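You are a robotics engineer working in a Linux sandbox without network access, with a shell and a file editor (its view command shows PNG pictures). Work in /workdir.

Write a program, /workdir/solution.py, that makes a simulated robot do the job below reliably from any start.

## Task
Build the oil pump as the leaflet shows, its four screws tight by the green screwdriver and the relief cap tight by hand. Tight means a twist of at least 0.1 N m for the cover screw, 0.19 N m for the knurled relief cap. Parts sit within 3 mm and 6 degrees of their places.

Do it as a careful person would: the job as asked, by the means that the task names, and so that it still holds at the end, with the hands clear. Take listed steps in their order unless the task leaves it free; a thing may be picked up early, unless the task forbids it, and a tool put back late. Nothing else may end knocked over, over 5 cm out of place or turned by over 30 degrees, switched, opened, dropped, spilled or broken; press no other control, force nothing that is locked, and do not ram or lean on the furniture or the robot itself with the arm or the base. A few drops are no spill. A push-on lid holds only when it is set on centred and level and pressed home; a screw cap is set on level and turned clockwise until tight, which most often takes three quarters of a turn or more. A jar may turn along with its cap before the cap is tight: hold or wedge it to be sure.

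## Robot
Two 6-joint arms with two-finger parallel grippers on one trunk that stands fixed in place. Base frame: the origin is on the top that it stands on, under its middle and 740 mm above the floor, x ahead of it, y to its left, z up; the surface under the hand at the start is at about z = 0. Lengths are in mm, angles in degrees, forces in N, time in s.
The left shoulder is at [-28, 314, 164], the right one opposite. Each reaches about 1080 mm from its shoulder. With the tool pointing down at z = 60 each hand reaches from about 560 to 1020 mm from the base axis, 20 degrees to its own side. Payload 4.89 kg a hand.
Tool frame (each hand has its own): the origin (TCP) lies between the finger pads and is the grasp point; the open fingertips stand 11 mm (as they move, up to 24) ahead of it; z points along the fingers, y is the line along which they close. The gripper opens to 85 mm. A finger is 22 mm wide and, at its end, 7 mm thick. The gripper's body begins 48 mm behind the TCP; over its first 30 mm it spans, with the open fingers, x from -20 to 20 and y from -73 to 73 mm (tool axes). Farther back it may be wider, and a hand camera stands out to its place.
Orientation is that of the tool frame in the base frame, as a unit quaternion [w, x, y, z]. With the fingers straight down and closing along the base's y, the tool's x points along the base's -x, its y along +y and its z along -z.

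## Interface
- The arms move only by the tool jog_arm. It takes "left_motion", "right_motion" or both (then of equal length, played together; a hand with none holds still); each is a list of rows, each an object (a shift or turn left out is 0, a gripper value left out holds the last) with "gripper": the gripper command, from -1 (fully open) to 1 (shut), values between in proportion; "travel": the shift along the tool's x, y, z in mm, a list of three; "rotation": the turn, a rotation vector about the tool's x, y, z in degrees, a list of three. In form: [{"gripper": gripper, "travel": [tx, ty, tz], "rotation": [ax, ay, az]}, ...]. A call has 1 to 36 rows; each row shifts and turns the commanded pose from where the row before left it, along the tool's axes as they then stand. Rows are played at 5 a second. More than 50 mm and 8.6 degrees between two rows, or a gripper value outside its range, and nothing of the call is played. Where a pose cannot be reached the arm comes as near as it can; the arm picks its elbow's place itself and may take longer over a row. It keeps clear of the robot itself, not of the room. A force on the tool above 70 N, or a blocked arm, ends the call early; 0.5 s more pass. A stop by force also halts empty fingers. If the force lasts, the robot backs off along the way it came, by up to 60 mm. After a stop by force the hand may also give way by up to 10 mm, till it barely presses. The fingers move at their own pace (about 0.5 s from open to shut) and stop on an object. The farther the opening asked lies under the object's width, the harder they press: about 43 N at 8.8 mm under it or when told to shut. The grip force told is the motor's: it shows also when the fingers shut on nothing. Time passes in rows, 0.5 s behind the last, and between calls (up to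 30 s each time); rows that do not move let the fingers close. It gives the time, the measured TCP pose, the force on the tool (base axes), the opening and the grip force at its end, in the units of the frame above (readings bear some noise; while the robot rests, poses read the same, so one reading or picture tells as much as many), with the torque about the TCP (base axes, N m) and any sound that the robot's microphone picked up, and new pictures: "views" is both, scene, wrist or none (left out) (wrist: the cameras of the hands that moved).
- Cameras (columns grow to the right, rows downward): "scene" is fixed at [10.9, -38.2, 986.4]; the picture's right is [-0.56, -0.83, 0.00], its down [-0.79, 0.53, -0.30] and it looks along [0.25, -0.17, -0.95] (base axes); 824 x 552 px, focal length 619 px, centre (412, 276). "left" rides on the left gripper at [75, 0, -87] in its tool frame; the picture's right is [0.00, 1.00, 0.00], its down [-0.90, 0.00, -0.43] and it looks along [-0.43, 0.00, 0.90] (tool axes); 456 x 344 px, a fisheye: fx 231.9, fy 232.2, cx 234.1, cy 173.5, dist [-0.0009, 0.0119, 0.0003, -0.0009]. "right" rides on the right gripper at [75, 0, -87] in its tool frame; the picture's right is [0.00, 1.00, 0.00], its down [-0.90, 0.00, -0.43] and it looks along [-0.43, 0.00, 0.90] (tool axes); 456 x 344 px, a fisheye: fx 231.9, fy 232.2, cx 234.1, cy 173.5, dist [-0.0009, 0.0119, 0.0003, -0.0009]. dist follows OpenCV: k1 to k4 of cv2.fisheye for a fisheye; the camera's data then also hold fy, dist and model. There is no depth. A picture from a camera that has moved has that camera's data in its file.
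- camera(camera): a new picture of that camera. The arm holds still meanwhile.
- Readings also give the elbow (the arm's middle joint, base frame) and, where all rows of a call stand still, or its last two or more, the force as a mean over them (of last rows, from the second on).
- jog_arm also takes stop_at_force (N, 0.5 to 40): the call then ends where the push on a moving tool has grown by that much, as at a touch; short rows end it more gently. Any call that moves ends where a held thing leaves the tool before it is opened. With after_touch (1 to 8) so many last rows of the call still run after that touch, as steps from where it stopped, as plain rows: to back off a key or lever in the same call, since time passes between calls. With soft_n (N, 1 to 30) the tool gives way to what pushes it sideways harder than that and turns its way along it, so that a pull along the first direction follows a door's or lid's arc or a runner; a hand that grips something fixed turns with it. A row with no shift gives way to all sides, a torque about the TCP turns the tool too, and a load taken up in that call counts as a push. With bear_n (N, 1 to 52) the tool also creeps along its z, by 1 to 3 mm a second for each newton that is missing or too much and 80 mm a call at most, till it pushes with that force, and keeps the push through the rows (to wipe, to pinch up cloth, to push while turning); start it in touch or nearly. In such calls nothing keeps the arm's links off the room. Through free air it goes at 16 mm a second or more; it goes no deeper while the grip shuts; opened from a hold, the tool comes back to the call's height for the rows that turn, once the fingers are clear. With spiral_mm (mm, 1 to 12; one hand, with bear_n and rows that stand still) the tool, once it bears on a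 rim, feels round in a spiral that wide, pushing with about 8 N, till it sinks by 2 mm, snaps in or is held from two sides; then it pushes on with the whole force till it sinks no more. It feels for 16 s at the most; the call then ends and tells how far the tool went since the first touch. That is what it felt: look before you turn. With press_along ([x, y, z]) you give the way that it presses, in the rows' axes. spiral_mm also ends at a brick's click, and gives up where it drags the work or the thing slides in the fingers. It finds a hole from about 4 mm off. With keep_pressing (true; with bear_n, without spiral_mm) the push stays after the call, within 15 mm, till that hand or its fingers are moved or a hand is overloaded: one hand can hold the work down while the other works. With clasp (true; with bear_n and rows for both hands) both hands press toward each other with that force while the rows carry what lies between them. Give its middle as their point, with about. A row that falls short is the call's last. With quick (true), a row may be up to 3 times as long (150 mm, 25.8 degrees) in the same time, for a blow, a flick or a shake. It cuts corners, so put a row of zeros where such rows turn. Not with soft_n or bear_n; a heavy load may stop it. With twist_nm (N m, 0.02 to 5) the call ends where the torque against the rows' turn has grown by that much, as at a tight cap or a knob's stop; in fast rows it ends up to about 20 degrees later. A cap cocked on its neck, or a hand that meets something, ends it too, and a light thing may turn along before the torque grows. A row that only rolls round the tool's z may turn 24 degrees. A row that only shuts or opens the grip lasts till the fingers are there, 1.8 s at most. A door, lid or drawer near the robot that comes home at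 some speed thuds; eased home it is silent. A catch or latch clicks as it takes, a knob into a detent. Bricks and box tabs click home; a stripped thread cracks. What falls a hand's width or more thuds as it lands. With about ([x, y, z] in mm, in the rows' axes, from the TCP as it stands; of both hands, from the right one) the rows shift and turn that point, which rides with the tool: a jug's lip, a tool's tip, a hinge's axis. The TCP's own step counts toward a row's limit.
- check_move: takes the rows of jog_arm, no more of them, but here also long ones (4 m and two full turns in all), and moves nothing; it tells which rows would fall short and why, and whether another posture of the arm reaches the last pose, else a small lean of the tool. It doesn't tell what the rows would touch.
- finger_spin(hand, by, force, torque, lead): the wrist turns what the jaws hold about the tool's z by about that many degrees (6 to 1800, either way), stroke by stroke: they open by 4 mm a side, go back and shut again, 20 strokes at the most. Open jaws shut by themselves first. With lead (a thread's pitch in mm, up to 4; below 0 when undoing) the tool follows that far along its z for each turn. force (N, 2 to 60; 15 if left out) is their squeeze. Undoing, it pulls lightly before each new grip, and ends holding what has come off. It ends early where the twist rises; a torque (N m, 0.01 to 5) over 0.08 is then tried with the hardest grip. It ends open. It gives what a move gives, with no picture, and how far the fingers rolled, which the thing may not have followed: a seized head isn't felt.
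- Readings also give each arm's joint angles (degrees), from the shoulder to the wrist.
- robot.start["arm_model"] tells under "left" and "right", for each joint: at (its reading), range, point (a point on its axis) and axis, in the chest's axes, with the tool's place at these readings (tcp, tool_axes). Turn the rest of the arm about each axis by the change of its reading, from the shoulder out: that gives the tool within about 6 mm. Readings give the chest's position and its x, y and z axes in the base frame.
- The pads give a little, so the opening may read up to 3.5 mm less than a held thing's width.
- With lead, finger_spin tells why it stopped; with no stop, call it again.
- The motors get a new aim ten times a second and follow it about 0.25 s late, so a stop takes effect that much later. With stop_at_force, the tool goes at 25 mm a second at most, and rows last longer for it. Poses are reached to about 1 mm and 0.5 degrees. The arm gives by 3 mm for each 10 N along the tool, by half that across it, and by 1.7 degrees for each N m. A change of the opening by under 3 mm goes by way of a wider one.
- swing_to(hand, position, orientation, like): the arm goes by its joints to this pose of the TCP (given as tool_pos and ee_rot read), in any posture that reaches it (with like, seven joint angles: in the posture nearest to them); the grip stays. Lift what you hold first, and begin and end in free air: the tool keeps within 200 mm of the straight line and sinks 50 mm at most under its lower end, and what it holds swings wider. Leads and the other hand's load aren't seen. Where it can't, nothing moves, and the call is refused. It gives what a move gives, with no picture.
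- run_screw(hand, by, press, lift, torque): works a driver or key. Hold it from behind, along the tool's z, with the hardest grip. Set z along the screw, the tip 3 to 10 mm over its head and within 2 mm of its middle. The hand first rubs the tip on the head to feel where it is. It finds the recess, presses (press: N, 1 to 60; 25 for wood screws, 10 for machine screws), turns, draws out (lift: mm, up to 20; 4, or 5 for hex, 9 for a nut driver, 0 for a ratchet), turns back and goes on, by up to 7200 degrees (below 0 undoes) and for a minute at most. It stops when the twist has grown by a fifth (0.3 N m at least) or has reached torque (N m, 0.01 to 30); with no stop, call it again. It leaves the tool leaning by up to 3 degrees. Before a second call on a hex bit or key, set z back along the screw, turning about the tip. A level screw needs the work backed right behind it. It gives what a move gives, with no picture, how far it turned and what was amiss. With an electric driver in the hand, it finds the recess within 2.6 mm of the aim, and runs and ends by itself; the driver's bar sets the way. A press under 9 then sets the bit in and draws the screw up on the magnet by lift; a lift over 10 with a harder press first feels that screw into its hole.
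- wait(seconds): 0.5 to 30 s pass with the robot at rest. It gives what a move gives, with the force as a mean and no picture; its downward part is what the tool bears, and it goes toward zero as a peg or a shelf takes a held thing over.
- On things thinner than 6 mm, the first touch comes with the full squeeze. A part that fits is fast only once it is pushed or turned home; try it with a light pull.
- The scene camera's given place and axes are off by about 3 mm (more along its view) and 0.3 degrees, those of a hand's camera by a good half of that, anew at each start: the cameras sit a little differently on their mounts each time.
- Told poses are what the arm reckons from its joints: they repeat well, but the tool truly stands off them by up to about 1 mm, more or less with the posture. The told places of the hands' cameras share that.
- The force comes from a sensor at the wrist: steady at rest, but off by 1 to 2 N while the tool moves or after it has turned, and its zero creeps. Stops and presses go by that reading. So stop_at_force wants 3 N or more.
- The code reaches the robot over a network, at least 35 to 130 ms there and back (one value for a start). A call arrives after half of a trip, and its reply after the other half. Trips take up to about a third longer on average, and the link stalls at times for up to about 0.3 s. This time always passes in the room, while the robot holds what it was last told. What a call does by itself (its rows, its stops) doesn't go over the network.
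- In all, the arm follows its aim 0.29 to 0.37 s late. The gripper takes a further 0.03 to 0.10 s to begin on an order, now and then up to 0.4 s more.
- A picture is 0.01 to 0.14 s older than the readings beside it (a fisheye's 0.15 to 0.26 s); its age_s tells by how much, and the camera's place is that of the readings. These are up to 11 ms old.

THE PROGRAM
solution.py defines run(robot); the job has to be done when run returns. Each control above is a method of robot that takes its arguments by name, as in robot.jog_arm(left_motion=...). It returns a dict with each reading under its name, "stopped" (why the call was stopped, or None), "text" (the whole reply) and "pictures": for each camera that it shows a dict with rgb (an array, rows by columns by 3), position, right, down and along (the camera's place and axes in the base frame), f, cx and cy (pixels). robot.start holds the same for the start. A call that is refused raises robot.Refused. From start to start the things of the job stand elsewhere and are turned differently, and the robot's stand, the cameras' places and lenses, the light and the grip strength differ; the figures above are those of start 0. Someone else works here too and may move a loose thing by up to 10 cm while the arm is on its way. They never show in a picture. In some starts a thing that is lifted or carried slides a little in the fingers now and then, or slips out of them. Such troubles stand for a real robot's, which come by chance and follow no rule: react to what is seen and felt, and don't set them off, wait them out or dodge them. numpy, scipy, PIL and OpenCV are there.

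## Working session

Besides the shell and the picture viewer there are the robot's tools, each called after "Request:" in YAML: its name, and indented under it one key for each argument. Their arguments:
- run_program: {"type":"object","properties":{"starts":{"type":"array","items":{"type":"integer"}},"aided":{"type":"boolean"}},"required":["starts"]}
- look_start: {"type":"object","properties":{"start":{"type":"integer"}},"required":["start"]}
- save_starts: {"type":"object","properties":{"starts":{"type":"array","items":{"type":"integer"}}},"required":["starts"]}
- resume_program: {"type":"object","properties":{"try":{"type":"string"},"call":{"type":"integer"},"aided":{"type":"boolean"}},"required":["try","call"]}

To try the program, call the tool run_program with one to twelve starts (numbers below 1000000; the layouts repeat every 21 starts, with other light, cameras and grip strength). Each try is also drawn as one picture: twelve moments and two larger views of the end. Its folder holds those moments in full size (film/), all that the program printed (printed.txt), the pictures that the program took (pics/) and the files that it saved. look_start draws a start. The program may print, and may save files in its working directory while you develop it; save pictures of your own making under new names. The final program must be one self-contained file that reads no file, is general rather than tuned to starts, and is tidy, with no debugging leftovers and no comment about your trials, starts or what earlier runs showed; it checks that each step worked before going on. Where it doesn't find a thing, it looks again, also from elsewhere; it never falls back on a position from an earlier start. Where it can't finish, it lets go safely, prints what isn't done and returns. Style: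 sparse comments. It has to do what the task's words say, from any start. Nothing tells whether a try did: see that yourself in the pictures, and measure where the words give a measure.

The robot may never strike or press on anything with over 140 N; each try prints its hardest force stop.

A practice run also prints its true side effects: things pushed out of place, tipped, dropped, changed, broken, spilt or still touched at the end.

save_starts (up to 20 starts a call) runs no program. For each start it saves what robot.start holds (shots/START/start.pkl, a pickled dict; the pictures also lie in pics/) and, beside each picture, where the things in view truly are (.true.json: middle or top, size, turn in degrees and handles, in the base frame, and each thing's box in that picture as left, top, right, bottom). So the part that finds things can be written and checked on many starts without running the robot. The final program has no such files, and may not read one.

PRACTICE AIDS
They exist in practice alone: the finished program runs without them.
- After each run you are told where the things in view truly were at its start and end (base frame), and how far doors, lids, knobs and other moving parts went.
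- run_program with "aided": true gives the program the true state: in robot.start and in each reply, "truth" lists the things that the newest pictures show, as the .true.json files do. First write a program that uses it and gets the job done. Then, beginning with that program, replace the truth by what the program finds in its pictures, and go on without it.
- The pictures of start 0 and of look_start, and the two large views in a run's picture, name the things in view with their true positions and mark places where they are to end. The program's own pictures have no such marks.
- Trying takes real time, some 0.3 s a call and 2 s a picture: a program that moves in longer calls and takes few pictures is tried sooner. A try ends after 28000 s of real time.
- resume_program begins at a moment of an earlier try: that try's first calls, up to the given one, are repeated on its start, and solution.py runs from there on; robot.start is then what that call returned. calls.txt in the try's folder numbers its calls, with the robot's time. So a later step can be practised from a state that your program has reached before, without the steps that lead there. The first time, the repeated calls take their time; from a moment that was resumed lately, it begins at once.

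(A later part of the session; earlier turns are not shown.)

```bash
cd /workdir; cat src/10_geom.py src/20_shapes.py src/30_arm.py
```

```text
"""Builds the gear oil pump of the leaflet with two arms, guided by the hand cameras and by touch."""
import collections
import copy
import functools
import itertools

import cv2
import numpy as np
from scipy import ndimage
from scipy.spatial.distance import cdist
from scipy.spatial.transform import Rotation

X, Y, Z = np.eye(3)
HANDS = ("right", "left")
OTHER = {"right": "left", "left": "right"}


class Setback(Exception):
    """A step did not work out; it may be tried again."""


# ---------------------------------------------------------------- poses

def pose(p=(0, 0, 0), R=np.eye(3)):
    T = np.eye(4)
    T[:3, :3], T[:3, 3] = R, p
    return T


def shift(x=0.0, y=0.0, z=0.0):
    return pose((x, y, z))


def turn(axis, degrees=1.0):
    return pose(R=Rotation.from_rotvec(np.asarray(axis, float) * degrees, degrees=True).as_matrix())


def inv(T):
    return np.linalg.inv(T)


def carry(T, points):
    return np.asarray(points, float) @ T[:3, :3].T + T[:3, 3]


def rotvec(R):
    return Rotation.from_matrix(R[:3, :3]).as_rotvec(degrees=True)


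def norm(v):
    return np.linalg.norm(v, axis=-1)


def unit(v):
    return v / np.maximum(norm(v), 1e-9)[..., None]


def dot(a, b):
    return (a * b).sum(-1)


def angle(a, b):
    return np.degrees(np.arccos(np.clip(dot(unit(a), unit(b)), -1, 1)))


def heading(v):
    return np.degrees(np.arctan2(v[1], v[0]))


def wrap(degrees, period=360.0):
    return (degrees + period / 2) % period - period / 2


def between(A, B, t):
    return pose(A[:3, 3] + t * (B[:3, 3] - A[:3, 3]), (A @ turn(rotvec(inv(A) @ B), t))[:3, :3])


def aligned(axis, p=(0, 0, 0)):
    """The pose at p whose z lies along axis, by the least turn."""
    about = np.cross(Z, axis)
    return pose(p) @ turn(unit(about) if norm(about) > 1e-6 else X, angle(Z, axis))


DOWN = turn(Y, 180)


# ---------------------------------------------------------------- shapes

def rod(radius, z0, z1, x=0.0, y=0.0):
    return [x, y, (z0 + z1) / 2, radius, radius, (z1 - z0) / 2, radius]


def slab(half_x, half_y, z0, z1, x=0.0, y=0.0, corner=4.0):
    return [x, y, (z0 + z1) / 2, half_x, half_y, (z1 - z0) / 2, corner]


# Each part stands on its origin, the way up that it is built in.
SHAPES = {
    "dowel": [rod(4, 0, 41)],
    "housing": [slab(29, 54, 0, 18)],
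    "drive": [rod(6, 0, 11), rod(19, 11, 28), rod(6, 28, 67)],
    "idler": [rod(6, 0, 11), rod(19, 11, 28), rod(6, 28, 51)],
    "cover": [slab(29, 54, 0, 12)],
    "bush": [rod(9, 0, 11), rod(12.7, 11, 20)],
    "screw": [rod(3, 0, 36), rod(5.5, 36, 40)],
    "piston": [rod(7, 0, 22)],
    "spring": [rod(6.5, 0, 26)],
    "cap": [rod(16, 0, 38)],
    "driver": [rod(3, 0, 13), rod(3, 13, 102), rod(12.5, 102, 127), rod(16, 127, 186), rod(14, 186, 204)],
    "base": [slab(29, 54, 7, 28), slab(45.5, 99, 0, 7, -6, -23), slab(7.7, 14, 7, 20, y=-66, corner=0),
             rod(15, 7, 39, y=-92), rod(11, 39, 52, y=-92), slab(7.5, 5, 14, 25, -22, -92, 0)]
            + [rod(6, 7, 10, x, y) for x in (-42, 30.5) for y in (-112.7, 66.3)],
    "gear rack": [slab(60, 66, 0, 16, -10, 180)],
    "pin rack": [slab(55, 75, 0, 12, -10, -230)] + [rod(6.5, 12, 22, 20, -173 - 38 * i) for i in range(4)],
    "neighbour": [slab(72, 38.5, 0, 16, 5, 390), rod(28, 16, 100, 37, 390), rod(15, 16, 62, -38, 390),
                  slab(70, 62, 0, 40, 5, 525), rod(40, 40, 132, 15, 525), slab(130, 300, 0, 90, 20, 900)],
    "leaflet": [slab(80, 211, 0, 298, 79, corner=0)],
    "trunk": [rod(52, 0, 90), slab(80, 28, 85, 112, -8)],
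    "pole": [rod(17, 0, 850), rod(100, 700, 900, 80)],
}

SCREW_SEATS = [(20, 43), (-20, -43), (-20, 43), (20, -43)]


def bores(z, gear, dowel, screw):
    return ([rod(gear, z, z, y=y) for y in (-16, 16)] + [rod(dowel, z, z, y=y) for y in (-45, 45)]
            + [rod(screw, z, z, x, y) for x, y in SCREW_SEATS])


HOLES = {
    "base": bores(28, 6, 3.9, 2.8) + [rod(7.6, 52, 52, y=-92)],
    "housing": bores(18, 19.8, 4.3, 3.4), "cover": bores(12, 9.1, 4.1, 3.1), "bush": [rod(6.4, 20, 20)],
    "gear rack": [rod(r, 16, 16, x, y) for r, x in ((9.8, -42), (6.8, 22)) for y in (144, 216)],
    "pin rack": [rod(r, 12, 12, -40, -173 - 38 * i) for i, r in enumerate((4.7, 4.7, 7.7, 7.2))],
}


class Thing:
    def __init__(self, kind, T, solids=None):
        self.kind, self.T = kind, T
        self.solids = np.array(solids or SHAPES[kind], float)
        self.low = (self.solids[:, :3] - self.solids[:, 3:6]).min(0)
        self.high = (self.solids[:, :3] + self.solids[:, 3:6]).max(0)
        self.length = self.high[2]
        self.radius = norm(self.high - self.low) / 2
        self.volume = 7 * self.solids[:, 3:6].prod(1).sum()
        self.built = False

    @property
    def middle(self):
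        return carry(self.T, (self.low + self.high) / 2)

    @property
    def axis(self):
        return self.T[:3, 2]

    def distance(self, points):
        """Signed distance of points from the surface."""
        local = (points - self.T[:3, 3]) @ self.T[:3, :3]
        s = self.solids
        d = np.abs(local[..., None, :] - s[:, :3]) - s[:, 3:6]
        dx, dy = d[..., 0] + s[:, 6], d[..., 1] + s[:, 6]
        flat = np.hypot(np.maximum(dx, 0), np.maximum(dy, 0)) + np.minimum(np.maximum(dx, dy), 0) - s[:, 6]
        up = d[..., 2]
        return (np.hypot(np.maximum(flat, 0), np.maximum(up, 0)) + np.minimum(np.maximum(flat, up), 0)).min(-1)

    def skin(self, step=8.0):
        """Points on the side walls, in the thing's own frame."""
        rings = []
        for s in self.solids:
            outline = rim(s, step)[0]
            for z in np.linspace(-s[5], s[5], int(2 * s[5] / step) + 2):
                rings.append(outline + (s[2] + z) * Z)
        return np.vstack(rings)


def rim(solid, step):
    """Points and outward normals round a solid's cross-section, at height 0."""
    x, y, _, hx, hy, _, r = solid
    points, normals = [], []
    corners = np.array([[1, 1, 0], [-1, 1, 0], [-1, -1, 0], [1, -1, 0]]) * [hx - r, hy - r, 0]
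    for i in range(4):
        n = max(int(r * np.pi / 2 / step + 0.5), 1 if hx > r else 3)
        for a in (i + (np.arange(n) + 0.5) / n) * np.pi / 2:
            normals.append([np.cos(a), np.sin(a), 0])
            points.append(corners[i] + r * np.array(normals[-1]))
        side = corners[(i + 1) % 4] - corners[i]
        n = int(norm(side) / step + 0.5)
        for t in (np.arange(n) + 0.5) / max(n, 1):
            normals.append(np.cross(unit(side), Z))
            points.append(corners[i] + t * side + r * normals[-1])
    return np.array(points) + [x, y, 0], np.array(normals)


def ends(solid, step=4.0, grow=0.0):
    """The lower and the upper rim of a solid."""
    solid = np.add(solid, [0, 0, 0, grow, grow, 0, max(grow, -solid[6])])
    return np.array([rim(solid, step)[0] + (solid[2] + side * solid[5]) * Z for side in (-1, 1)])


# ---------------------------------------------------------------- arms

MIRROR = {"right": np.array([1.0, 1, 1]), "left": np.array([1.0, -1, 1])}
SHOULDER = np.array([60.0, -420, 163.9])
UPPER, FORE, SIDE, WRIST, TOOL = 425.0, 392.0, 134.0, 100.0, 242.0
JOINT_LOW = np.array([-165.0, -92, 12, -62, 15, -171])
JOINT_HIGH = np.array([165.0, 108, 155.5, 269, 165, 171])
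CAMERA = np.array([75.0, 0, -87])
GAZE = unit(np.array([-0.43, 0, 0.903]))


def links(hand, q):
    """Tool poses, and the links as capsules (start, end, radius), for rows of joint angles."""
    q = np.radians(np.atleast_2d(q))
    ahead = np.stack([np.cos(q[:, 0]), np.sin(q[:, 0]), 0 * q[:, 0]], -1)
    side = np.cross(Z, ahead)
    lift, bend, pitch, swing, roll = (q[:, i, None] for i in range(1, 6))
    upper = np.sin(lift) * ahead + np.cos(lift) * Z
    fore = np.sin(lift + bend) * ahead + np.cos(lift + bend) * Z
    out = np.cos(lift + bend - pitch) * ahead - np.sin(lift + bend - pitch) * Z
    z = np.sin(swing) * np.cross(side, out) + np.cos(swing) * side
    x = -out * np.cos(roll) - np.cross(z, out) * np.sin(roll)
    S = SHOULDER + 0 * ahead
    E = S + UPPER * upper
    V = E + FORE * fore
    W = V + SIDE * side + WRIST * out
    m = MIRROR[hand]
    capsules = [(S - 164 * Z, S - 100 * Z, 76), (S - 100 * Z, S + 20 * Z, 60),
                (S + 38 * side, S + 158 * side, 60), (S + 138 * side, E + 138 * side, 50),
                (E + 27 * side, E + 147 * side, 58), (E + 7 * side, V + 7 * side, 40),
                (V - 13 * side, V + 127 * side, 41), (W - 110 * out, W + 10 * out, 41),
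                (W - 20 * z, W + 90 * z, 40)]
    T = np.tile(np.eye(4), (len(q), 1, 1))
    T[:, :3] = np.stack([x * m, np.cross(z * m, x * m), z * m, (W + TOOL * z) * m], -1)
    return T, [(a * m, b * m, r) for a, b, r in capsules]


def joints(hand, T):
    """Joint angles for tool poses; NaN where out of reach."""
    T = np.reshape(T, (-1, 4, 4))
    x, z, p = (T[:, :3, i] * MIRROR[hand] for i in (0, 2, 3))
    W = p - TOOL * z - SHOULDER
    radius = np.hypot(W[:, 0], W[:, 1])
    with np.errstate(invalid="ignore"):
        pan = np.arctan2(W[:, 1], W[:, 0]) - np.arcsin(SIDE / np.where(radius > 150, radius, np.nan))
        ahead = np.stack([np.cos(pan), np.sin(pan), 0 * pan], -1)
        side = np.cross(Z, ahead)
        out = unit(np.cross(z, side))
        u, v = dot(W - WRIST * out, ahead), (W - WRIST * out)[:, 2]
        bend = np.arccos((u * u + v * v - UPPER ** 2 - FORE ** 2) / (2 * UPPER * FORE))
        lift = np.arctan2(u, v) - np.arctan2(FORE * np.sin(bend), UPPER + FORE * np.cos(bend))
        pitch = lift + bend - np.arctan2(-out[:, 2], dot(out, ahead))
        roll = np.arctan2(-dot(x, np.cross(z, out)), -dot(x, out))
        q = np.degrees(np.stack([pan, lift, bend, pitch, np.arccos(dot(z, side)), roll], -1))
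        middle = (JOINT_LOW + JOINT_HIGH) / 2
        q = wrap(q - middle) + middle
        q[~((q >= JOINT_LOW) & (q <= JOINT_HIGH)).all(1)] = np.nan
    return q


def fingertip(gap):
    """How far the fingertips stand ahead of the TCP."""
    return np.sqrt(57.15 ** 2 - (gap / 2 - 5.4) ** 2) - 32.5


def gripper_balls(gap):
    """The gripper as rows of x, y, z, radius and wanted margin, in the tool frame."""
    tip, y = fingertip(gap), gap / 2
    finger = [(x, y + 3.7, tip - z, 3.7, 0) for x in (-7.3, 0, 7.3) for z in (3.7, 10, 17.5, 25, 33)]
    finger += [(x, y + t, tip - 0.5, 0.3, 0) for x in (-10.3, 10.3) for t in (0.5, 7)]
    finger += [(x, y + 9.5, tip - z, 4, 0) for x in (-4, 4) for z in (11, 18, 25, 33)]
    knuckle = np.array([58 + gap * 0.1, -66 - gap * 0.27])
    heel, inner = np.array([y + 26, tip - 50]), np.array([y + 8, tip - 45])
    for x in (-9, 9):
        finger += [(x, *p, 8, 1) for p in np.linspace(heel, knuckle, 5)]
        finger += [(x, *(heel + inner) / 2, 8, 1)]
        finger += [(x * 1.3, *p, 8, 1) for p in np.linspace(inner, (13, -81), 5)[:4]]
    body = [(0, s, -68, 21, 2) for s in (-14, 14)] + [(0, s, -86, 22, 2) for s in (-24, 24)]
    body += [(0, 0, z, 40, 3) for z in (-118, -140)]
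    body += [(-40, s, z, 16, 3) for s in (-10, 10) for z in (-93, -110, -127)]
    body += [(83, 0, -100, 26, 3), (52, 0, -117, 14, 3)]
    finger = np.array(finger)
    return np.vstack([finger, finger * [1, -1, 1, 1, 1], body])


def link_balls(capsules):
    counts = (0, 0, 3, 9, 3, 11, 4, 4, 4)
    centres = [a + t * (b - a) for (a, b, _), n in zip(capsules, counts) for t in np.linspace(0, 1, n)]
    radii = [r for (_, _, r), n in zip(capsules, counts) for _ in range(n)]
    return np.stack(centres, 1), np.array(radii, float)


def capsule_distance(points, capsules):
    nearest = np.inf
    for a, b, r in capsules:
        a, ab = a[:, None], (b - a)[:, None]
        t = np.clip(dot(points - a, ab) / dot(ab, ab), 0, 1)
        nearest = np.minimum(nearest, norm(points - a - t[..., None] * ab) - r)
    return nearest
```

```bash
cd /workdir; cat src/40_robot.py src/45_grasp.py
```

```text
# ---------------------------------------------------------------- moving

STAGE_WALL, STAGE_BACK = -391.0, 425.0
CRUISE = 72.0
SWEEP = np.array([1, 1, 1, 0.55, 0.55, 0.35])
POLE = Thing("pole", shift(-5, 8, 110) @ turn(Y, -13.7))
PARKS = {
    "left": [(-10, -15, 105, 90, 90, 0), (-50, -15, 105, 90, 90, 0), (-10, -25, 75, 50, 90, 0)],
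    "right": [(pan, lift, bend, lift + bend, 90, 0) for lift, bend in ((-22, 95), (-20, 55), (0, 35))
              for pan in range(-150, 151, 15)],
}


def height(T, balls):
    """How high the lowest of the balls stands, for each tool pose."""
    return (T[..., 2, :3] @ balls[:, :3].T - balls[:, 3]).min(-1) + T[..., 2, 3]


class Rig:
    """The robot in its room: what stands where, and collision-free motion."""

    def __init__(self, robot):
        self.robot = robot
        self.read(robot.start)
        self.aim = {h: self.tool(h) for h in HANDS}
        self.opening = dict.fromkeys(HANDS, 85.0)
        self.load = dict.fromkeys(HANDS)
        self.things = [Thing("trunk", pose()), POLE]
        self.station = None
        self.flops = []
        self.driver_home = None
        self.meeting = None
        self.balked = {h: [] for h in HANDS}
        self.mount = {h: pose() for h in HANDS}
        self.random = np.random.default_rng(0)

    def read(self, reply):
        self.now = reply
        return reply

    def work(self, hand, reply):
        """Takes in the reply to a call in which the hand has moved by itself."""
        self.read(reply)
        self.aim[hand] = self.tool(hand)
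        if self.load[hand] is None:
            self.opening[hand] = self.gap(hand)
        return reply

    def tool(self, hand):
        w, x, y, z = self.now[hand + "_ee_rot"]
        return pose(self.now[hand + "_tool_pos"], Rotation.from_quat([x, y, z, w]).as_matrix())

    def q(self, hand):
        return np.delete(np.array(self.now[hand + "_joint angles"], float), 2)

    def gap(self, hand):
        return self.now[hand + "_finger_gap"]

    def force(self, hand):
        return np.array(self.now[hand + "_wrist_force"], float)

    def torque(self, hand):
        return np.array(self.now[hand + "_ft_torque"], float)

    def hand_balls(self, hand, gap=None, load=True):
        """The gripper and its load; load is a (thing, pose in the tool) pair, or True for the present one."""
        balls = gripper_balls(self.gap(hand) if gap is None else gap)
        load = self.load[hand] if load is True else load
        if load:
            skin = carry(load[1], load[0].skin(10))
            balls = np.vstack([balls, np.c_[skin, np.zeros((len(skin), 2))]])
        return balls

    def room_distance(self, points, skip=(), reach=110.0):
        p = carry(inv(self.station), points)
        d = np.minimum(p[..., 2], np.minimum(p[..., 1] - STAGE_WALL, STAGE_BACK - p[..., 0]))
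        held = [load[0] for load in self.load.values() if load]
        for thing in self.things:
            if thing not in skip and thing not in held:
                local = carry(inv(thing.T), points)
                near = ((local > thing.low - reach) & (local < thing.high + reach)).all(-1)
                d[near] = np.minimum(d[near], thing.distance(points[near]))
        return d

    def clearance(self, hand, q, balls, skip=(), other="now"):
        """Spare room (mm) per posture. other: the other arm's joints, "now", or None for its foot alone."""
        q = np.atleast_2d(q)
        spare = np.full(len(q), -99.0)
        valid = np.flatnonzero(np.isfinite(q).all(1))
        for part in np.array_split(valid, len(valid) // 300 + 1) if len(valid) else ():
            T, capsules = links(hand, q[part])
            grip = balls[:, :3] @ T[:, :3, :3].transpose(0, 2, 1) + T[:, None, :3, 3]
            arm, radii = link_balls(capsules)
            worst = [(self.room_distance(grip, skip, 65) - balls[:, 3] - balls[:, 4]).min(1),
                     (self.room_distance(arm, skip, 100) - radii - 12).min(1),
                     (arm[:, :15, 1] - self.station[1, 3] - STAGE_WALL - radii[:15] - 36).min(1),
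                     (capsule_distance(grip, capsules[:4] + capsules[5:6]) - balls[:, 3] - 9 - 6.5 * balls[:, 4]).min(1),
                     (capsule_distance(grip, capsules[1:3]) - balls[:, 3] - 26).min(1),
                     (capsule_distance(arm[:, -12:], capsules[:4]) - radii[-12:] - 9).min(1),
                     POLE.distance(capsules[5][0]) - 100,
                     3 * (norm((T[:, :3, 3] - TOOL * T[:, :3, 2] - SHOULDER * MIRROR[hand])[:, :2]) - 146)]
            points = np.concatenate([grip, arm], 1)
            sizes = np.r_[balls[:, 3], radii]
            berth = sizes + np.r_[20 + 6 * balls[:, 4], 39 + 0 * radii]
            mate = OTHER[hand]
            mate_T, mate_links = links(mate, self.q(mate) if other is None or isinstance(other, str) else other)
            worst.append((capsule_distance(points, mate_links[:2 if other is None else None]) - berth).min(1))
            if other is not None:
                held = self.hand_balls(mate)
                spots, reach = carry(mate_T[0], held[:, :3]), np.where(held[:, 3] > 0, held[:, 3] + 30, 12)
                near = norm(points - mate_T[0, :3, 3]) < 280
                d = np.full(near.shape, 150.0)
                d[near] = (cdist(points[near], spots) - reach).min(1)
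                worst.append((d - sizes).min(1))
            worst += [(norm(q[part] - bad) - 7) * 3 for bad in self.balked[hand]]
            spare[part] = np.min(worst, 0)
        return spare

    def route(self, hand, goal, tries, margin):
        """Joint-space waypoints to goal, found by growing a tree from either end, or None."""
        start, balls = self.q(hand), self.hand_balls(hand)
        ends = links(hand, [start, goal])[0]
        ends_spare, ends_height = self.clearance(hand, [start, goal], balls), height(ends, balls)

        def advance(a, b):
            q = np.linspace(a, b, int(np.abs((b - a) * SWEEP).max() / 1.2) + 2)
            T = links(hand, q)[0]
            away = norm(T[:, None, :3, 3] - ends[:, :3, 3])
            free = height(T, balls) >= np.minimum(CRUISE, (ends_height - 3 + 0.2 * away).min(1))
            need = np.minimum(margin, (np.minimum(ends_spare, margin) - 1.5 + 0.06 * away).min(1))
            for part in np.array_split(np.arange(len(q)), len(q) // 16 + 1):
                free[part] &= self.clearance(hand, q[part], balls) >= need[part]
                if not free[part].all():
                    return q[max(free.argmin() - 3, 0)]
            return b

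        def grow(tree, q):
            node = min(tree, key=lambda way: norm((way[-1] - q) * SWEEP))
            end = advance(node[-1], q)
            if end is q or norm(end - node[-1]) > 3:
                node = node + [end]
                tree.append(node)
            return node

        if advance(start, goal) is goal:
            return [start, goal]
        trees = [[[start]], [[goal]]]
        for attempt in range(tries):
            side = attempt % 2
            stray = self.random.uniform(0.1, min(0.3 + attempt / 40, 2)) * self.random.normal(0, [30, 14, 18, 15, 14, 40])
            stray[3] += stray[1] + stray[2]
            mix = np.clip(self.random.uniform(-0.4, 1.4, 3), 0, 1)[[0, 1, 1, 1, 2, 2]]
            q = np.clip(start + mix * (goal - start) + stray, JOINT_LOW, JOINT_HIGH)
            if attempt < 14:
                q = joints(hand, shift(z=60 * (attempt // 2 + 1)) @ ends[side])[0]
            if np.isfinite(q).all():
                half = grow(trees[side], q)
                rest = grow(trees[1 - side], half[-1])
                if rest[-1] is half[-1]:
                    path = (half + rest[-2::-1])[::1 - 2 * side]
                    for i in itertools.takewhile(lambda i: i < len(path) - 2, itertools.count()):
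                        far = (k for k in range(len(path) - 1, i + 1, -1) if advance(path[i], path[k]) is path[k])
                        del path[i + 1:next(far, i + 1)]
                    return path
        return None

    def play(self, hand, poses, opening=None, **options):
        """Runs through tool poses, a row each."""
        if opening is not None:
            self.opening[hand] = float(np.clip(opening, 0, 85))
        rows, at = [], self.aim[hand]
        for T in poses:
            start, whole = at, inv(at) @ T
            n = int(max(norm(whole[:3, 3]) / 48, norm(rotvec(whole)) / 8.3)) + 1
            for to in (between(start, T, (i + 1) / n) for i in range(n)):
                step, at = inv(at) @ to, to
                rows.append({"gripper": 1 - self.opening[hand] / 42.5,
                             "travel": step[:3, 3].tolist(), "rotation": rotvec(step).tolist()})
        for i in range(0, len(rows), 36):
            reply = self.read(self.robot.jog_arm(**{hand + "_motion": rows[i:i + 36]}, **options))
            if reply["stopped"]:
                break
        now = self.tool(hand)
        if reply["stopped"]:
            at = now
        elif "bear_n" in options:
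            at = now @ pose(np.array(options.get("press_along", Z)) * 0.3 * options["bear_n"])
        else:
            miss = inv(at) @ now
            at = between(at, now, 1.0 if norm(miss[:3, 3]) > 3 or norm(rotvec(miss)) > 2 else 0.25)
        self.aim[hand] = at
        return reply

    def line(self, hand, T, step=40.0, **options):
        A = self.aim[hand]
        n = int(max(norm(T[:3, 3] - A[:3, 3]) / step, norm(rotvec(inv(A) @ T)) / 7)) + 1
        return self.play(hand, [between(A, T, (i + 1) / n) for i in range(n)], **options)

    def run_to(self, hand, poses, **options):
        reply = self.play(hand, poses, **options)
        if reply["stopped"]:
            raise Setback("stopped on the way: " + reply["stopped"])

    def glide(self, hand, T, step=20.0, **options):
        """A straight move that has to arrive."""
        reply = self.line(hand, T, step, **options)
        if reply["stopped"] or not self.reached(hand, T, 4):
            raise Setback("a straight move ended early: " + (reply["stopped"] or "out of reach"))

    def reached(self, hand, T, slack):
        miss = inv(self.tool(hand)) @ T
        return norm(miss[:3, 3]) < slack and norm(rotvec(miss)) < slack / 2

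    def set_opening(self, hand, opening):
        return self.play(hand, [self.aim[hand]] * 2, opening)

    def follow(self, hand, path):
        for a, b in zip(path, path[1:]):
            T = links(hand, np.linspace(a, b, 101))[0]
            turns = Rotation.from_matrix(T[:-1, :3, :3].transpose(0, 2, 1) @ T[1:, :3, :3]).magnitude()
            effort = np.maximum(norm(np.diff(T[:, :3, 3], axis=0)) / 36, np.degrees(turns) / 7.2)
            total = np.r_[0, np.cumsum(effort)]
            marks = np.interp(np.linspace(0, total[-1], int(total[-1]) + 2)[1:], total, np.linspace(0, 1, 101))
            self.run_to(hand, links(hand, a + marks[:, None] * (b - a))[0])
            if not self.reached(hand, T[-1], 8):
                self.shun(hand, b)
                return False
        return True

    def shun(self, hand, goal):
        """Remembers where the arm would not go on toward these joint angles."""
        left = np.nan_to_num(goal - self.q(hand))
        self.balked[hand].append(self.q(hand) + min(norm(left) + 3, 9) * unit(left))

    def park_for(self, hand, postures, balls, skip=()):
        """Postures of the other arm that leave room for these postures of hand, the nearest first."""
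        mate = OTHER[hand]
        parks = np.array(PARKS[mate], float)
        parks = parks[self.clearance(mate, parks, self.hand_balls(mate), other=None) > 15]
        parks = [self.q(mate)] + sorted(parks, key=lambda q: norm((q - self.q(mate))[:3]))
        alone, tight = self.clearance(hand, postures, balls, skip, None), []
        for park in parks:
            spare = self.clearance(hand, postures, balls, skip, park) + 0.5
            if (spare >= np.minimum(alone, 20)).all():
                yield park
            elif (spare >= np.minimum(alone, 0)).all():
                tight.append((spare.sum(), park))
        yield from (park for _, park in sorted(tight, key=lambda t: -t[0]))

    def way_for(self, hand, poses, skip=(), opening=20):
        """Whether the other arm can make room for these tool poses."""
        return next(self.park_for(hand, joints(hand, np.array(poses)), gripper_balls(opening), skip), None) is not None

    def travel(self, hand, goal, tries):
        for _ in range(4):
            path = self.clearance(hand, goal, self.hand_balls(hand))[0] > -6 and (
                self.route(hand, goal, tries // 3, 14) or self.route(hand, goal, tries, 6))
            if not path:
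                break
            if self.follow(hand, path):
                return True
        return False

    def go(self, hand, T, then=(), skip=()):
        """Moves through free air to T; the other arm makes way for it and for the poses that follow."""
        postures = joints(hand, np.array([T, *then]))
        if not np.isfinite(postures).all():
            raise Setback("out of reach")
        mate = OTHER[hand]
        for park in itertools.islice(self.park_for(hand, postures, self.hand_balls(hand), skip), 5):
            if norm(park - self.q(mate)) > 1 and not self.travel(mate, park, 120):
                self.park(hand)
                if not self.travel(mate, park, 300):
                    continue
            if self.travel(hand, postures[0], 250):
                return
        raise Setback("no free way")

    def park(self, hand):
        parks = np.array(PARKS[hand], float)
        parks = parks[self.clearance(hand, parks, self.hand_balls(hand)) > 15]
        return any(self.travel(hand, q, 150) for q in sorted(parks, key=lambda q: norm((q - self.q(hand))[:3]))[:3])


# ---------------------------------------------------------------- grasps

PLATES, GEARS = ("housing", "cover"), ("drive", "idler")
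# Where a part can be held: width, height of upright fingertips, highest middle of a leaning grip, and cost.
HOLDS = {
    "dowel": [(8, 22, 33, 0)], "bush": [(25, 13.5, 16, 0)], "screw": [(11, 32, 38, 0), (6, 14, 20, 6)],
    "drive": [(12, 46, 58, 0), (12, 36, 44, 3), (37, 14, 20, 7)], "idler": [(12, 35, 43, 0), (37, 14, 20, 7)],
    "piston": [(14, 12, 17, 0), (14, 6, 11, 5)], "spring": [(13, 14, 20, 0), (13, 6, 13, 5)],
    "cap": [(32, 16, 30, 0), (32, 27, 32, 2)], "housing": [(58, 4, 13, 0), (58, 10, 15, 1)],
    "cover": [(58, 3, 9, 0), (58, 7, 10, 2)],
    "driver": [(33, 145, 156, 0), (25, 103, 114, 2), (6, 71, 82, 5), (6, 29, 40, 8)],
}
# The same from the foot's end.
HEADSTANDS = {"bush": [(18, 11, 16, 9)], "screw": [(6, 14, 24, 9)], "cap": [(32, 16, 30, 9)],
              "drive": [(37, 42, 48, 9)], "idler": [(37, 26, 32, 9)], "driver": [(33, 40, 50, 0)]}
REVERSIBLE = ("dowel", "piston", "spring", *PLATES)
Move = collections.namedtuple("Move", "cost part hand width opening grip hold goal")


def grip_pose(width, anchor, pitch, across=0.0, bite=6.0):
    """The tool on a part's axis at anchor, leaning by pitch; the axis crosses the pads bite behind their tips."""
    return shift(z=anchor) @ turn(Y, pitch) @ DOWN @ shift(x=across, z=bite - fingertip(width))


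@functools.cache
def grips(kind):
    """Groups of (cost, width, tool poses in the part's frame), the surest first."""
    groups, over = [], shift(z=Thing(kind, pose()).length) @ DOWN
    for hold in HOLDS[kind] + HEADSTANDS.get(kind, []):
        width, tips, highest, cost = hold
        first = len(groups)
        for lean in (0, 12, 24, 36) + (() if kind in PLATES else (48, 60, 69, 77, 88)):
            s, c = np.sin(np.radians(lean)), np.cos(np.radians(lean))
            anchor, pitches = min(tips + 6 * c + 11 * s, max(highest, tips + 6 * c ** 4)), {lean, -lean}
            if kind in PLATES:
                for off in (0, 14, 28, 40):
                    poses = [shift(y=y) @ turn(Z, 90) @ grip_pose(width, anchor, p) for p in pitches for y in {off, -off}]
                    groups.append((cost + lean / 12 + off / 14, width, poses))
                if kind == "housing":
                    poses = [shift(x, y) @ turn(Z, 90) @ grip_pose(12, anchor, p)
                             for p in pitches for x in (-23, 23) for y in (-16, 16)]
                    groups.append((cost + lean / 12 + 8, 12, poses))
            else:
                groups.append((cost + lean / 12, width, [grip_pose(width, anchor, p) for p in pitches]))
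                # With a corner or the edge of the pads, so that the fingers stay clear of the table.
                for across in [8 * c ** 0.5] * (lean > 20) + [0, -6] * (lean > 40):
                    poses = [grip_pose(width, anchor, p, np.sign(p) * across, 2.5) for p in pitches]
                    groups.append((cost + lean / 12 + 1.5 + abs(across) / 20, width, poses))
        if hold not in HOLDS[kind]:
            groups[first:] = [(c, w, over @ np.array(poses)) for c, w, poses in groups[first:]]

    def fits(G, width):
        balls = gripper_balls(width + 3)
        return (Thing(kind, pose()).distance(carry(G, balls[:, :3])) > balls[:, 3]).all() or width == 12 and kind in PLATES

    groups = [(cost, width, np.array([G for G in poses if fits(G, width)])) for cost, width, poses in groups]
    return sorted((group for group in groups if len(group[2])), key=lambda group: group[0])


def spins(kind, step=15):
    return np.array([turn(Z, a) for a in range(0, 360, 180 if kind in PLATES else step)])


def raised(T, balls, level=CRUISE + 6):
    """Tool poses lifted straight up until the hand is clear of the loose parts."""
    T = np.array(T)
    T[..., 2, 3] += np.maximum(level - height(T, balls), 10)
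    return T


def spare_room(rig, hand, checks, skip=()):
    """The least clearance per candidate over checks of (tool poses, balls)."""
    spare = np.full(len(checks[0][0]), 99.0)
    for poses, balls in checks:
        alive = np.flatnonzero(spare > 0)
        if len(alive):
            q = joints(hand, poses[alive])
            travel = np.nan_to_num(np.minimum(q - JOINT_LOW, JOINT_HIGH - q) * [1, 1, 3, 1, 1, 0.5]).min(1) - 2
            q[(travel < 0) | (height(poses[alive], balls) < 0)] = np.nan
            spare[alive] = np.min([spare[alive], travel, rig.clearance(hand, q, balls, skip, None)], 0)
    return spare


def access(rig, hand, poses, width, opening, part, rise=70):
    """Clearance for coming to poses with open fingers and for lifting there with shut ones."""
    shut, wide = gripper_balls(width), gripper_balls(opening)
    back = poses @ shift(z=-35)
    checks = [(poses, wide), (poses, shut), (poses @ shift(z=-15), wide), (back, wide), (raised(back, wide), wide),
              (shift(z=25) @ poses, shut), (shift(z=rise) @ poses, shut)]
    return spare_room(rig, hand, checks, [part])


def mistrust(rig, hand, picks):
    """Extra cost for grasps that resemble ones that have failed."""
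    cost = np.zeros(len(picks))
    for side, T in rig.flops:
        near = norm(picks[:, :3, 3] - T[:3, 3]) < 45
        alike = np.exp(-np.square(picks[:, :3, :3] - T[:3, :3]).sum((1, 2)))
        cost += near * (1 + (side == hand) * (1 + 6 * alike))
    return cost


def from_above(tools, level):
    """Which tool poses point down; level asks that the fingers close horizontally."""
    return np.flatnonzero((tools[:, 2, 2] < -0.2) & ((np.abs(tools[:, 2, 1]) < 0.14) | (not level)))


def thin(part, width):
    """Whether the fingertips have to feel for the surface that the part lies on."""
    return width < 12 and angle(part.axis, Z) > 60


def plan_move(rig, part, goals, limit=99.0, step=15):
    """The surest single grasp that takes the part to one of goals, given as (cost, pose), or None."""
    best, turns, holds = None, spins(part.kind), spins(part.kind, step)
    if part.kind in REVERSIBLE:
        holds = np.vstack([holds, shift(z=part.length) @ DOWN @ holds])
    targets = np.vstack([T @ turns for _, T in goals])
    tolls = np.repeat([toll for toll, _ in goals], len(turns))
    ease = SWEEP / 400
    for cost, width, group in grips(part.kind):
        if cost > limit or best and cost >= best.cost:
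            break
        for hand, grip in itertools.product(HANDS, group):
            usable, fitting = from_above(part.T @ holds @ grip, not upright(part)), from_above(targets @ grip, True)
            picks, puts = part.T @ holds[usable] @ grip, targets[fitting] @ grip
            for spare, penalty in ((16, 0), (9, 1), (6, 3)) if len(picks) and len(puts) else ():
                take = access(rig, hand, shift(z=1.5 * thin(part, width)) @ picks, width, width + spare, part, CRUISE + 6)
                if take.max() > (2.5 if spare == 16 else 0.8):
                    break
            else:
                continue
            put = access(rig, hand, shift(z=1.5 * thin(part, width)) @ puts, width, width + 7, part)
            if put.max() > 0.3:
                q = joints(hand, picks)
                first = 3 / (1 + np.abs(take)) + norm((q - rig.q(hand)) * ease) + mistrust(rig, hand, picks)
                first = np.where(take > 0.8, first, 999)
                way = norm((joints(hand, puts) - q[first.argmin()]) * ease)
                second = np.where(put > 0.3, 2 / (1 + np.abs(put)) + way + tolls[fitting], 999)
                total = cost + penalty + first.min() + second.min() + 0.3 * (hand == "left")
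                ends = picks[first.argmin()], puts[second.argmin()]
                if (best is None or total < best.cost) and all(
                        rig.way_for(hand, [T, shift(z=70) @ T], [part], width + spare) for T in ends):
                    hold, goal = holds[usable[first.argmin()]], targets[fitting[second.argmin()]]
                    best = Move(total, part, hand, width, width + spare, grip, hold, goal)
    return best


def cheapest(moves):
    return min(filter(None, moves), key=lambda move: move.cost, default=None)
```

```bash
cd /workdir; cat src/70_driver.py src/75_run.py
```

```text
# ---------------------------------------------------------------- the screwdriver

def side_grip(from_tip, width, depth):
    return pose((depth - fingertip(width), 0, from_tip), np.column_stack([Z, -Y, X]))


# The right hand lifts the driver by its handle; the left holds it by the collar while the right changes its grip.
HANDLE_GRIP = side_grip(170, 33, 10)
COLLAR_GRIP = turn(Z, 90) @ side_grip(114, 25, 8) @ turn(Z, 180)
REAR_GRIP = shift(z=148 + fingertip(33)) @ DOWN @ turn(Z, 180)
GAUGE_POSE = COLLAR_GRIP @ shift(x=35, z=-55)
BACK_OFF = shift(z=-85)
MEETINGS = [shift(x, y, z) @ turn(Z, 186) for z in (190, 230) for x in (280, 250) for y in (-300, -260)]
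HEAD_LOOSE, HEAD_TIGHT = 67.5, 61.7


def wielded(rig, hand):
    """Whether the hand holds the driver in one of its working grips."""
    part, held = rig.load[hand]
    working = (HANDLE_GRIP, REAR_GRIP) if hand == "right" else (COLLAR_GRIP,)
    return part.kind == "driver" and any(norm((G @ held)[:3, 3]) < 45 and norm(rotvec(G @ held)) < 20 for G in working)


def held_from_behind(rig):
    return rig.load["right"] and abs(rig.load["right"][1][2, 2]) > 0.7


def plan_fetching(rig, driver):
    rolls = np.array([turn(Z, a) for a in (0, 8, -8, 16, -16)])
    picks = driver.T @ rolls @ HANDLE_GRIP
    for opening in (50, 43):
        spare = access(rig, "right", picks, 33, opening, driver, rise=CRUISE + 6)
        if spare.max() > 0.8 and rig.way_for("right", [picks[spare.argmax()]], [driver], opening):
            cost = np.where(spare > 0.8, 3 / (1 + np.abs(spare)) + mistrust(rig, "right", picks) + 0.2 * np.arange(5), 99)
            return Move(0, driver, "right", 33, opening, HANDLE_GRIP, rolls[cost.argmin()], None)
    return None


def fetch_driver(rig):
    """Takes the driver by its handle; where the right hand cannot, the driver or a neighbour is moved first."""
    plans = (plan_clearing, plan_laying) if rig.driver_home is None else (plan_laying, plan_clearing)
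    for _ in range(4):
        driver = max(known(rig, "driver"), key=lambda t: t.quality)
        move = plan_fetching(rig, driver) or plans[0](rig, driver) or plans[1](rig, driver)
        if not move:
            break
        try:
            take(rig, move)
        finally:
            if rig.load[move.hand] and move.part is driver and rig.driver_home is None:
                rig.driver_home = driver.T
        if move.goal is None:
            return
        set_down(rig, move.hand, move.goal)
    survey(rig)
    raise Setback("the driver cannot be reached")


def go_to_meeting(rig):
    """Holds the driver upright, with the right hand, where both hands can get at it."""
    meetings, driver = np.array(MEETINGS), rig.load["right"][0]
    poses = {"right": [HANDLE_GRIP, HANDLE_GRIP @ BACK_OFF, REAR_GRIP, REAR_GRIP @ BACK_OFF],
             "left": [COLLAR_GRIP, COLLAR_GRIP @ BACK_OFF, GAUGE_POSE]}
    checks = {h: [(meetings @ G, rig.hand_balls(h, 60, (driver, inv(G)))) for G in poses[h]] for h in HANDS}
    spare = np.minimum(*(spare_room(rig, h, checks[h]) for h in HANDS))
    rig.meeting = meetings[np.minimum(spare, 15).argmax()]
    rig.go("right", rig.meeting @ inv(rig.load["right"][1]))


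def sight_driver(rig, hand):
    """Corrects the driver's pose in the other hand by a picture from this one."""
    holder = OTHER[hand]
    view, driver = unmasked(snap(rig, hand)), carried(rig, holder)
    if not holding(rig, holder):
        raise Setback("the driver has slipped out")
    others = [fingers(rig, side) for side in HANDS]
    pivot = rig.tool(holder) @ shift(z=fingertip(rig.gap(holder)) - 12)
    steps = list(itertools.product(range(-8, 9, 2), range(-12, 13, 2), np.arange(-9, 9.1, 1)))
    moves = np.array([pivot @ shift(x, 0, z) @ turn(Y, a) @ inv(pivot) for x, z, a in steps])
    driver.T = moves[np.argmax(support(driver, view, moves, others) - 0.003 * norm(np.array(steps)))] @ driver.T
    fit_edges(driver, [view], [2, 0.01, 2, 0.01, 2, 0.01], others, pivot)
    rig.load[holder] = driver, inv(rig.tool(holder)) @ driver.T


def face_driver(rig, hand, grip, opening):
    """Brings an empty hand to where it can go in for that grip, while the other one holds still."""
    T = carried(rig, OTHER[hand]).T @ grip @ BACK_OFF
    rig.set_opening(hand, opening)
    if norm((T - rig.tool(hand))[:3, 3]) < 70 and norm(rotvec(inv(T) @ rig.tool(hand))) < 15:
        rig.glide(hand, T)
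    elif not rig.travel(hand, joints(hand, T)[0], 400):
        raise Setback("no free way to the driver")
    if grip is not REAR_GRIP:
        sight_driver(rig, hand)


def hand_over(rig, hand, grip, width):
    """The hand takes the driver from the other one."""
    giver = OTHER[hand]
    face_driver(rig, hand, grip, width + 27)
    driver = rig.load[giver][0]
    try:
        rig.glide(hand, driver.T @ grip @ shift(z=-65), 10)
        if sink(rig, hand, driver.T @ grip, 4):
            raise Setback("the fingers met the driver")
        grasp(rig, hand, driver, grip, width)
    except Setback:
        giver = hand
        raise
    finally:
        rig.load[giver] = None
        rig.set_opening(giver, 60)
        rig.line(giver, rig.aim[giver] @ BACK_OFF, 15)
    rig.glide(hand, rig.meeting @ inv(rig.load[hand][1]), 10)


def roll_to(rig, hand, roll):
    way = roll - rig.q(hand)[5]
    rig.run_to(hand, [rig.aim[hand] @ turn(Z, a) for a in np.linspace(0, way, int(abs(way) / 8) + 2)[1:]])


def gauge_tip(rig):
    """Measures how the driver sits in the right hand, turning it before the left camera; tells if it sits true."""
    face_driver(rig, "left", COLLAR_GRIP, 85)
    driver, held = rig.load["right"]
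    rig.glide("left", driver.T @ GAUGE_POSE)
    facing, shots = rig.q("right")[5], []
    for roll in (-135, -45, 45, 135):
        roll_to(rig, "right", roll)
        shots.append((unmasked(snap(rig, "left")), rig.tool("right")))
    roll_to(rig, "right", facing)
    shaft = Thing("driver", pose(), SHAPES["driver"][:3])
    for width in (5, 4, 3, 2, 2, 2):
        fits = []
        for view, tool in shots:
            shaft.T = tool @ held
            fit_edges(shaft, [view], [3, 3, 3, 2, 2, 0.01], frame=shaft.T, widths=(width, width, 2, 1.5, 1.2, 1))
            off = inv(held) @ inv(tool) @ shaft.T
            fits.append([*off[:3, 3], *rotvec(off)])
        held = held @ nudge(np.mean(fits, 0) * [1.5, 1.5, 1, 1.5, 1.5, 0])
    rig.load["right"] = driver, held
    tip = (REAR_GRIP @ held)[:3, 3]
    return norm(tip[:2]) < 3.5 and abs(tip[2]) < 6


def wield_driver(rig):
    """Gets the driver into the right hand, held true from behind, and learns where its tip is."""
    if not any(rig.load.values()):
        fetch_driver(rig)
    if rig.load["right"]:
        go_to_meeting(rig)
    true = held_from_behind(rig) and gauge_tip(rig)
    for _ in range(2):
        if not true:
            if rig.load["right"]:
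                hand_over(rig, "left", COLLAR_GRIP, 25)
            hand_over(rig, "right", REAR_GRIP, 33)
            true = gauge_tip(rig)
    rig.park("left")


def return_driver(rig):
    if held_from_behind(rig):
        go_to_meeting(rig)
        hand_over(rig, "left", COLLAR_GRIP, 25)
    if rig.load["left"]:
        hand_over(rig, "right", HANDLE_GRIP, 33)
        sight_driver(rig, "left")
        rig.park("left")
    if not rig.load["right"]:
        fetch_driver(rig)
    set_down(rig, "right", rig.driver_home)
    driver, home = known(rig, "driver")[0], Thing("driver", rig.driver_home)
    return norm(driver.middle - home.middle) < 30 and angle(driver.axis, home.axis) < 18


def screwing_pose(rig, tip):
    """The most upright tool pose that puts the driver's tip there and leaves the arm room to turn and sway."""
    def leaning(lean):
        return np.array([turn(Z, a) @ turn(Y, lean) @ turn(Z, -a) for a in range(0, 360, 30 if lean else 360)])

    rolls = np.array([turn(Z, a) @ DOWN @ pose(-rig.load["right"][1][:3, 3]) for a in range(0, 360, 20)])
    options = []
    for lean in (0, 1.5, 2.5, 3.5, 4.5):
        for L in leaning(lean):
            q = joints("right", pose(tip) @ L @ leaning(1.5)[::2, None] @ rolls)
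            spare = np.sort(rig.clearance("right", q, gripper_balls(33), other=None).reshape(-1, len(rolls)))[:, 2].min()
            options.append((min(spare, 3) - lean + 0.01 * spare, L))
        if max(worth for worth, _ in options) >= 3 - lean:
            break
    tools = pose(tip) @ max(options, key=lambda option: option[0])[1] @ rolls
    return tools[np.nan_to_num(np.abs(joints("right", tools)[:, 5] + 10), nan=999).argmin()]


def tighten_screw(rig, x, y, attempt):
    def tip():
        return carry(inv(station), carried(rig, "right").T[:3, 3]) - [x, y, 0]

    wield_driver(rig)
    head = np.array([x, y, HEAD_LOOSE])
    T = screwing_pose(rig, carry(rig.station, head))
    station = sight_station(rig, hover(rig, "right", T @ rig.load["right"][1]))
    aside = carry(turn(Z, 120 * attempt), 1.0 * X) * (attempt > 1)
    T = pose(carry(station, head) - carry(rig.station, head) + aside) @ T
    if not sink(rig, "right", shift(z=12) @ T, 4):
        sink(rig, "right", shift(z=-10) @ T, 1.2, 4)
    stopped = "the bit has missed the head"
    if HEAD_TIGHT - 2.5 < tip()[2] < HEAD_LOOSE + 6:
        rig.line("right", shift(z=tip()[2] - HEAD_LOOSE + 6) @ T, 3)
        for _ in range(6):
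            stopped = rig.work("right", rig.robot.run_screw(hand="right", by=3600, press=10, lift=4, torque=0.25))["stopped"]
            if stopped or norm(tip()[:2]) > 7:
                break
    # A driver that has slid up in the fingers makes the head seem lower than it is.
    home = -12 < tip()[2] - HEAD_TIGHT < 2.2 and norm(tip()[:2]) < 8
    withdraw(rig, "right")
    if not (home and "twist" in (stopped or "")):
        raise Setback("the screw is not known to be tight: " + (stopped or "the driver has shifted"))
    return True


# ---------------------------------------------------------------- the job

def find_station(rig):
    pictures = rig.robot.start["pictures"]
    views = [View(rig, pictures[name], name if name in HANDS else None) for name in pictures]
    rig.station, plain = guess_station(views)
    for hand in HANDS * 2:
        if plain < 1500:
            rig.glide(hand, shift(z=60) @ rig.aim[hand] @ turn(Z, -40))
            views.append(snap(rig, hand))
            rig.station, plain = guess_station(views)
    rig.things[2:] = [Thing(kind, rig.station) for kind in ("base", "gear rack", "pin rack", "neighbour")]
    rig.things += [Thing("leaflet", rig.station @ shift(*at) @ LEAN) for at in ((185, -25), (227.5, 525))]
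    rough = rig.station
    calibrate(rig, [view for hand in HANDS for view in look_round(rig, carry(rough, [0, 0, 28]), 200, 4, hands=[hand])])
    for thing in rig.things[2:]:
        thing.T = rig.station @ inv(rough) @ thing.T
    survey(rig)
    return True


def steps():
    """The job as (name, action) pairs; an action takes the rig and the attempt's number, and tells if it is done."""
    def fitting(seats):
        return [(f"fit the {s.kind} at ({s.x}, {s.y})", lambda rig, _, s=s: install(rig, s)) for s in seats]

    screws = [(f"tighten the screw at {xy}", lambda rig, n, xy=xy: tighten_screw(rig, *xy, n)) for xy in SCREW_SEATS]
    return ([("find the pump base and the parts", lambda rig, _: find_station(rig))] + fitting(PUMP) + screws
            + [("put the screwdriver back", lambda rig, _: return_driver(rig))] + fitting(VALVE)
            + [("tighten the cap", lambda rig, _: tighten_cap(rig))])


def persist(rig, action, tries=10):
    """Repeats an action until it is done, tidying up after each setback."""
    upset = False
    for attempt in range(tries):
        try:
            if upset:
                tidy_up(rig)
                upset = False
            if action(rig, attempt):
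                return True
        except (Setback, rig.robot.Refused) as trouble:
            print("setback:", trouble)
            upset = True
    return False


def stand_down(rig, _):
    tidy_up(rig)
    if any(rig.load.values()):
        return_driver(rig)
    for hand in HANDS:
        rig.park(hand)
    return True


def run(robot):
    rig, todo = Rig(robot), steps()
    while todo and persist(rig, todo[0][1]):
        todo.pop(0)
    persist(rig, stand_down, 3)
    print("not done: " + "; ".join(name for name, _ in todo) if todo else "the pump is built")
```

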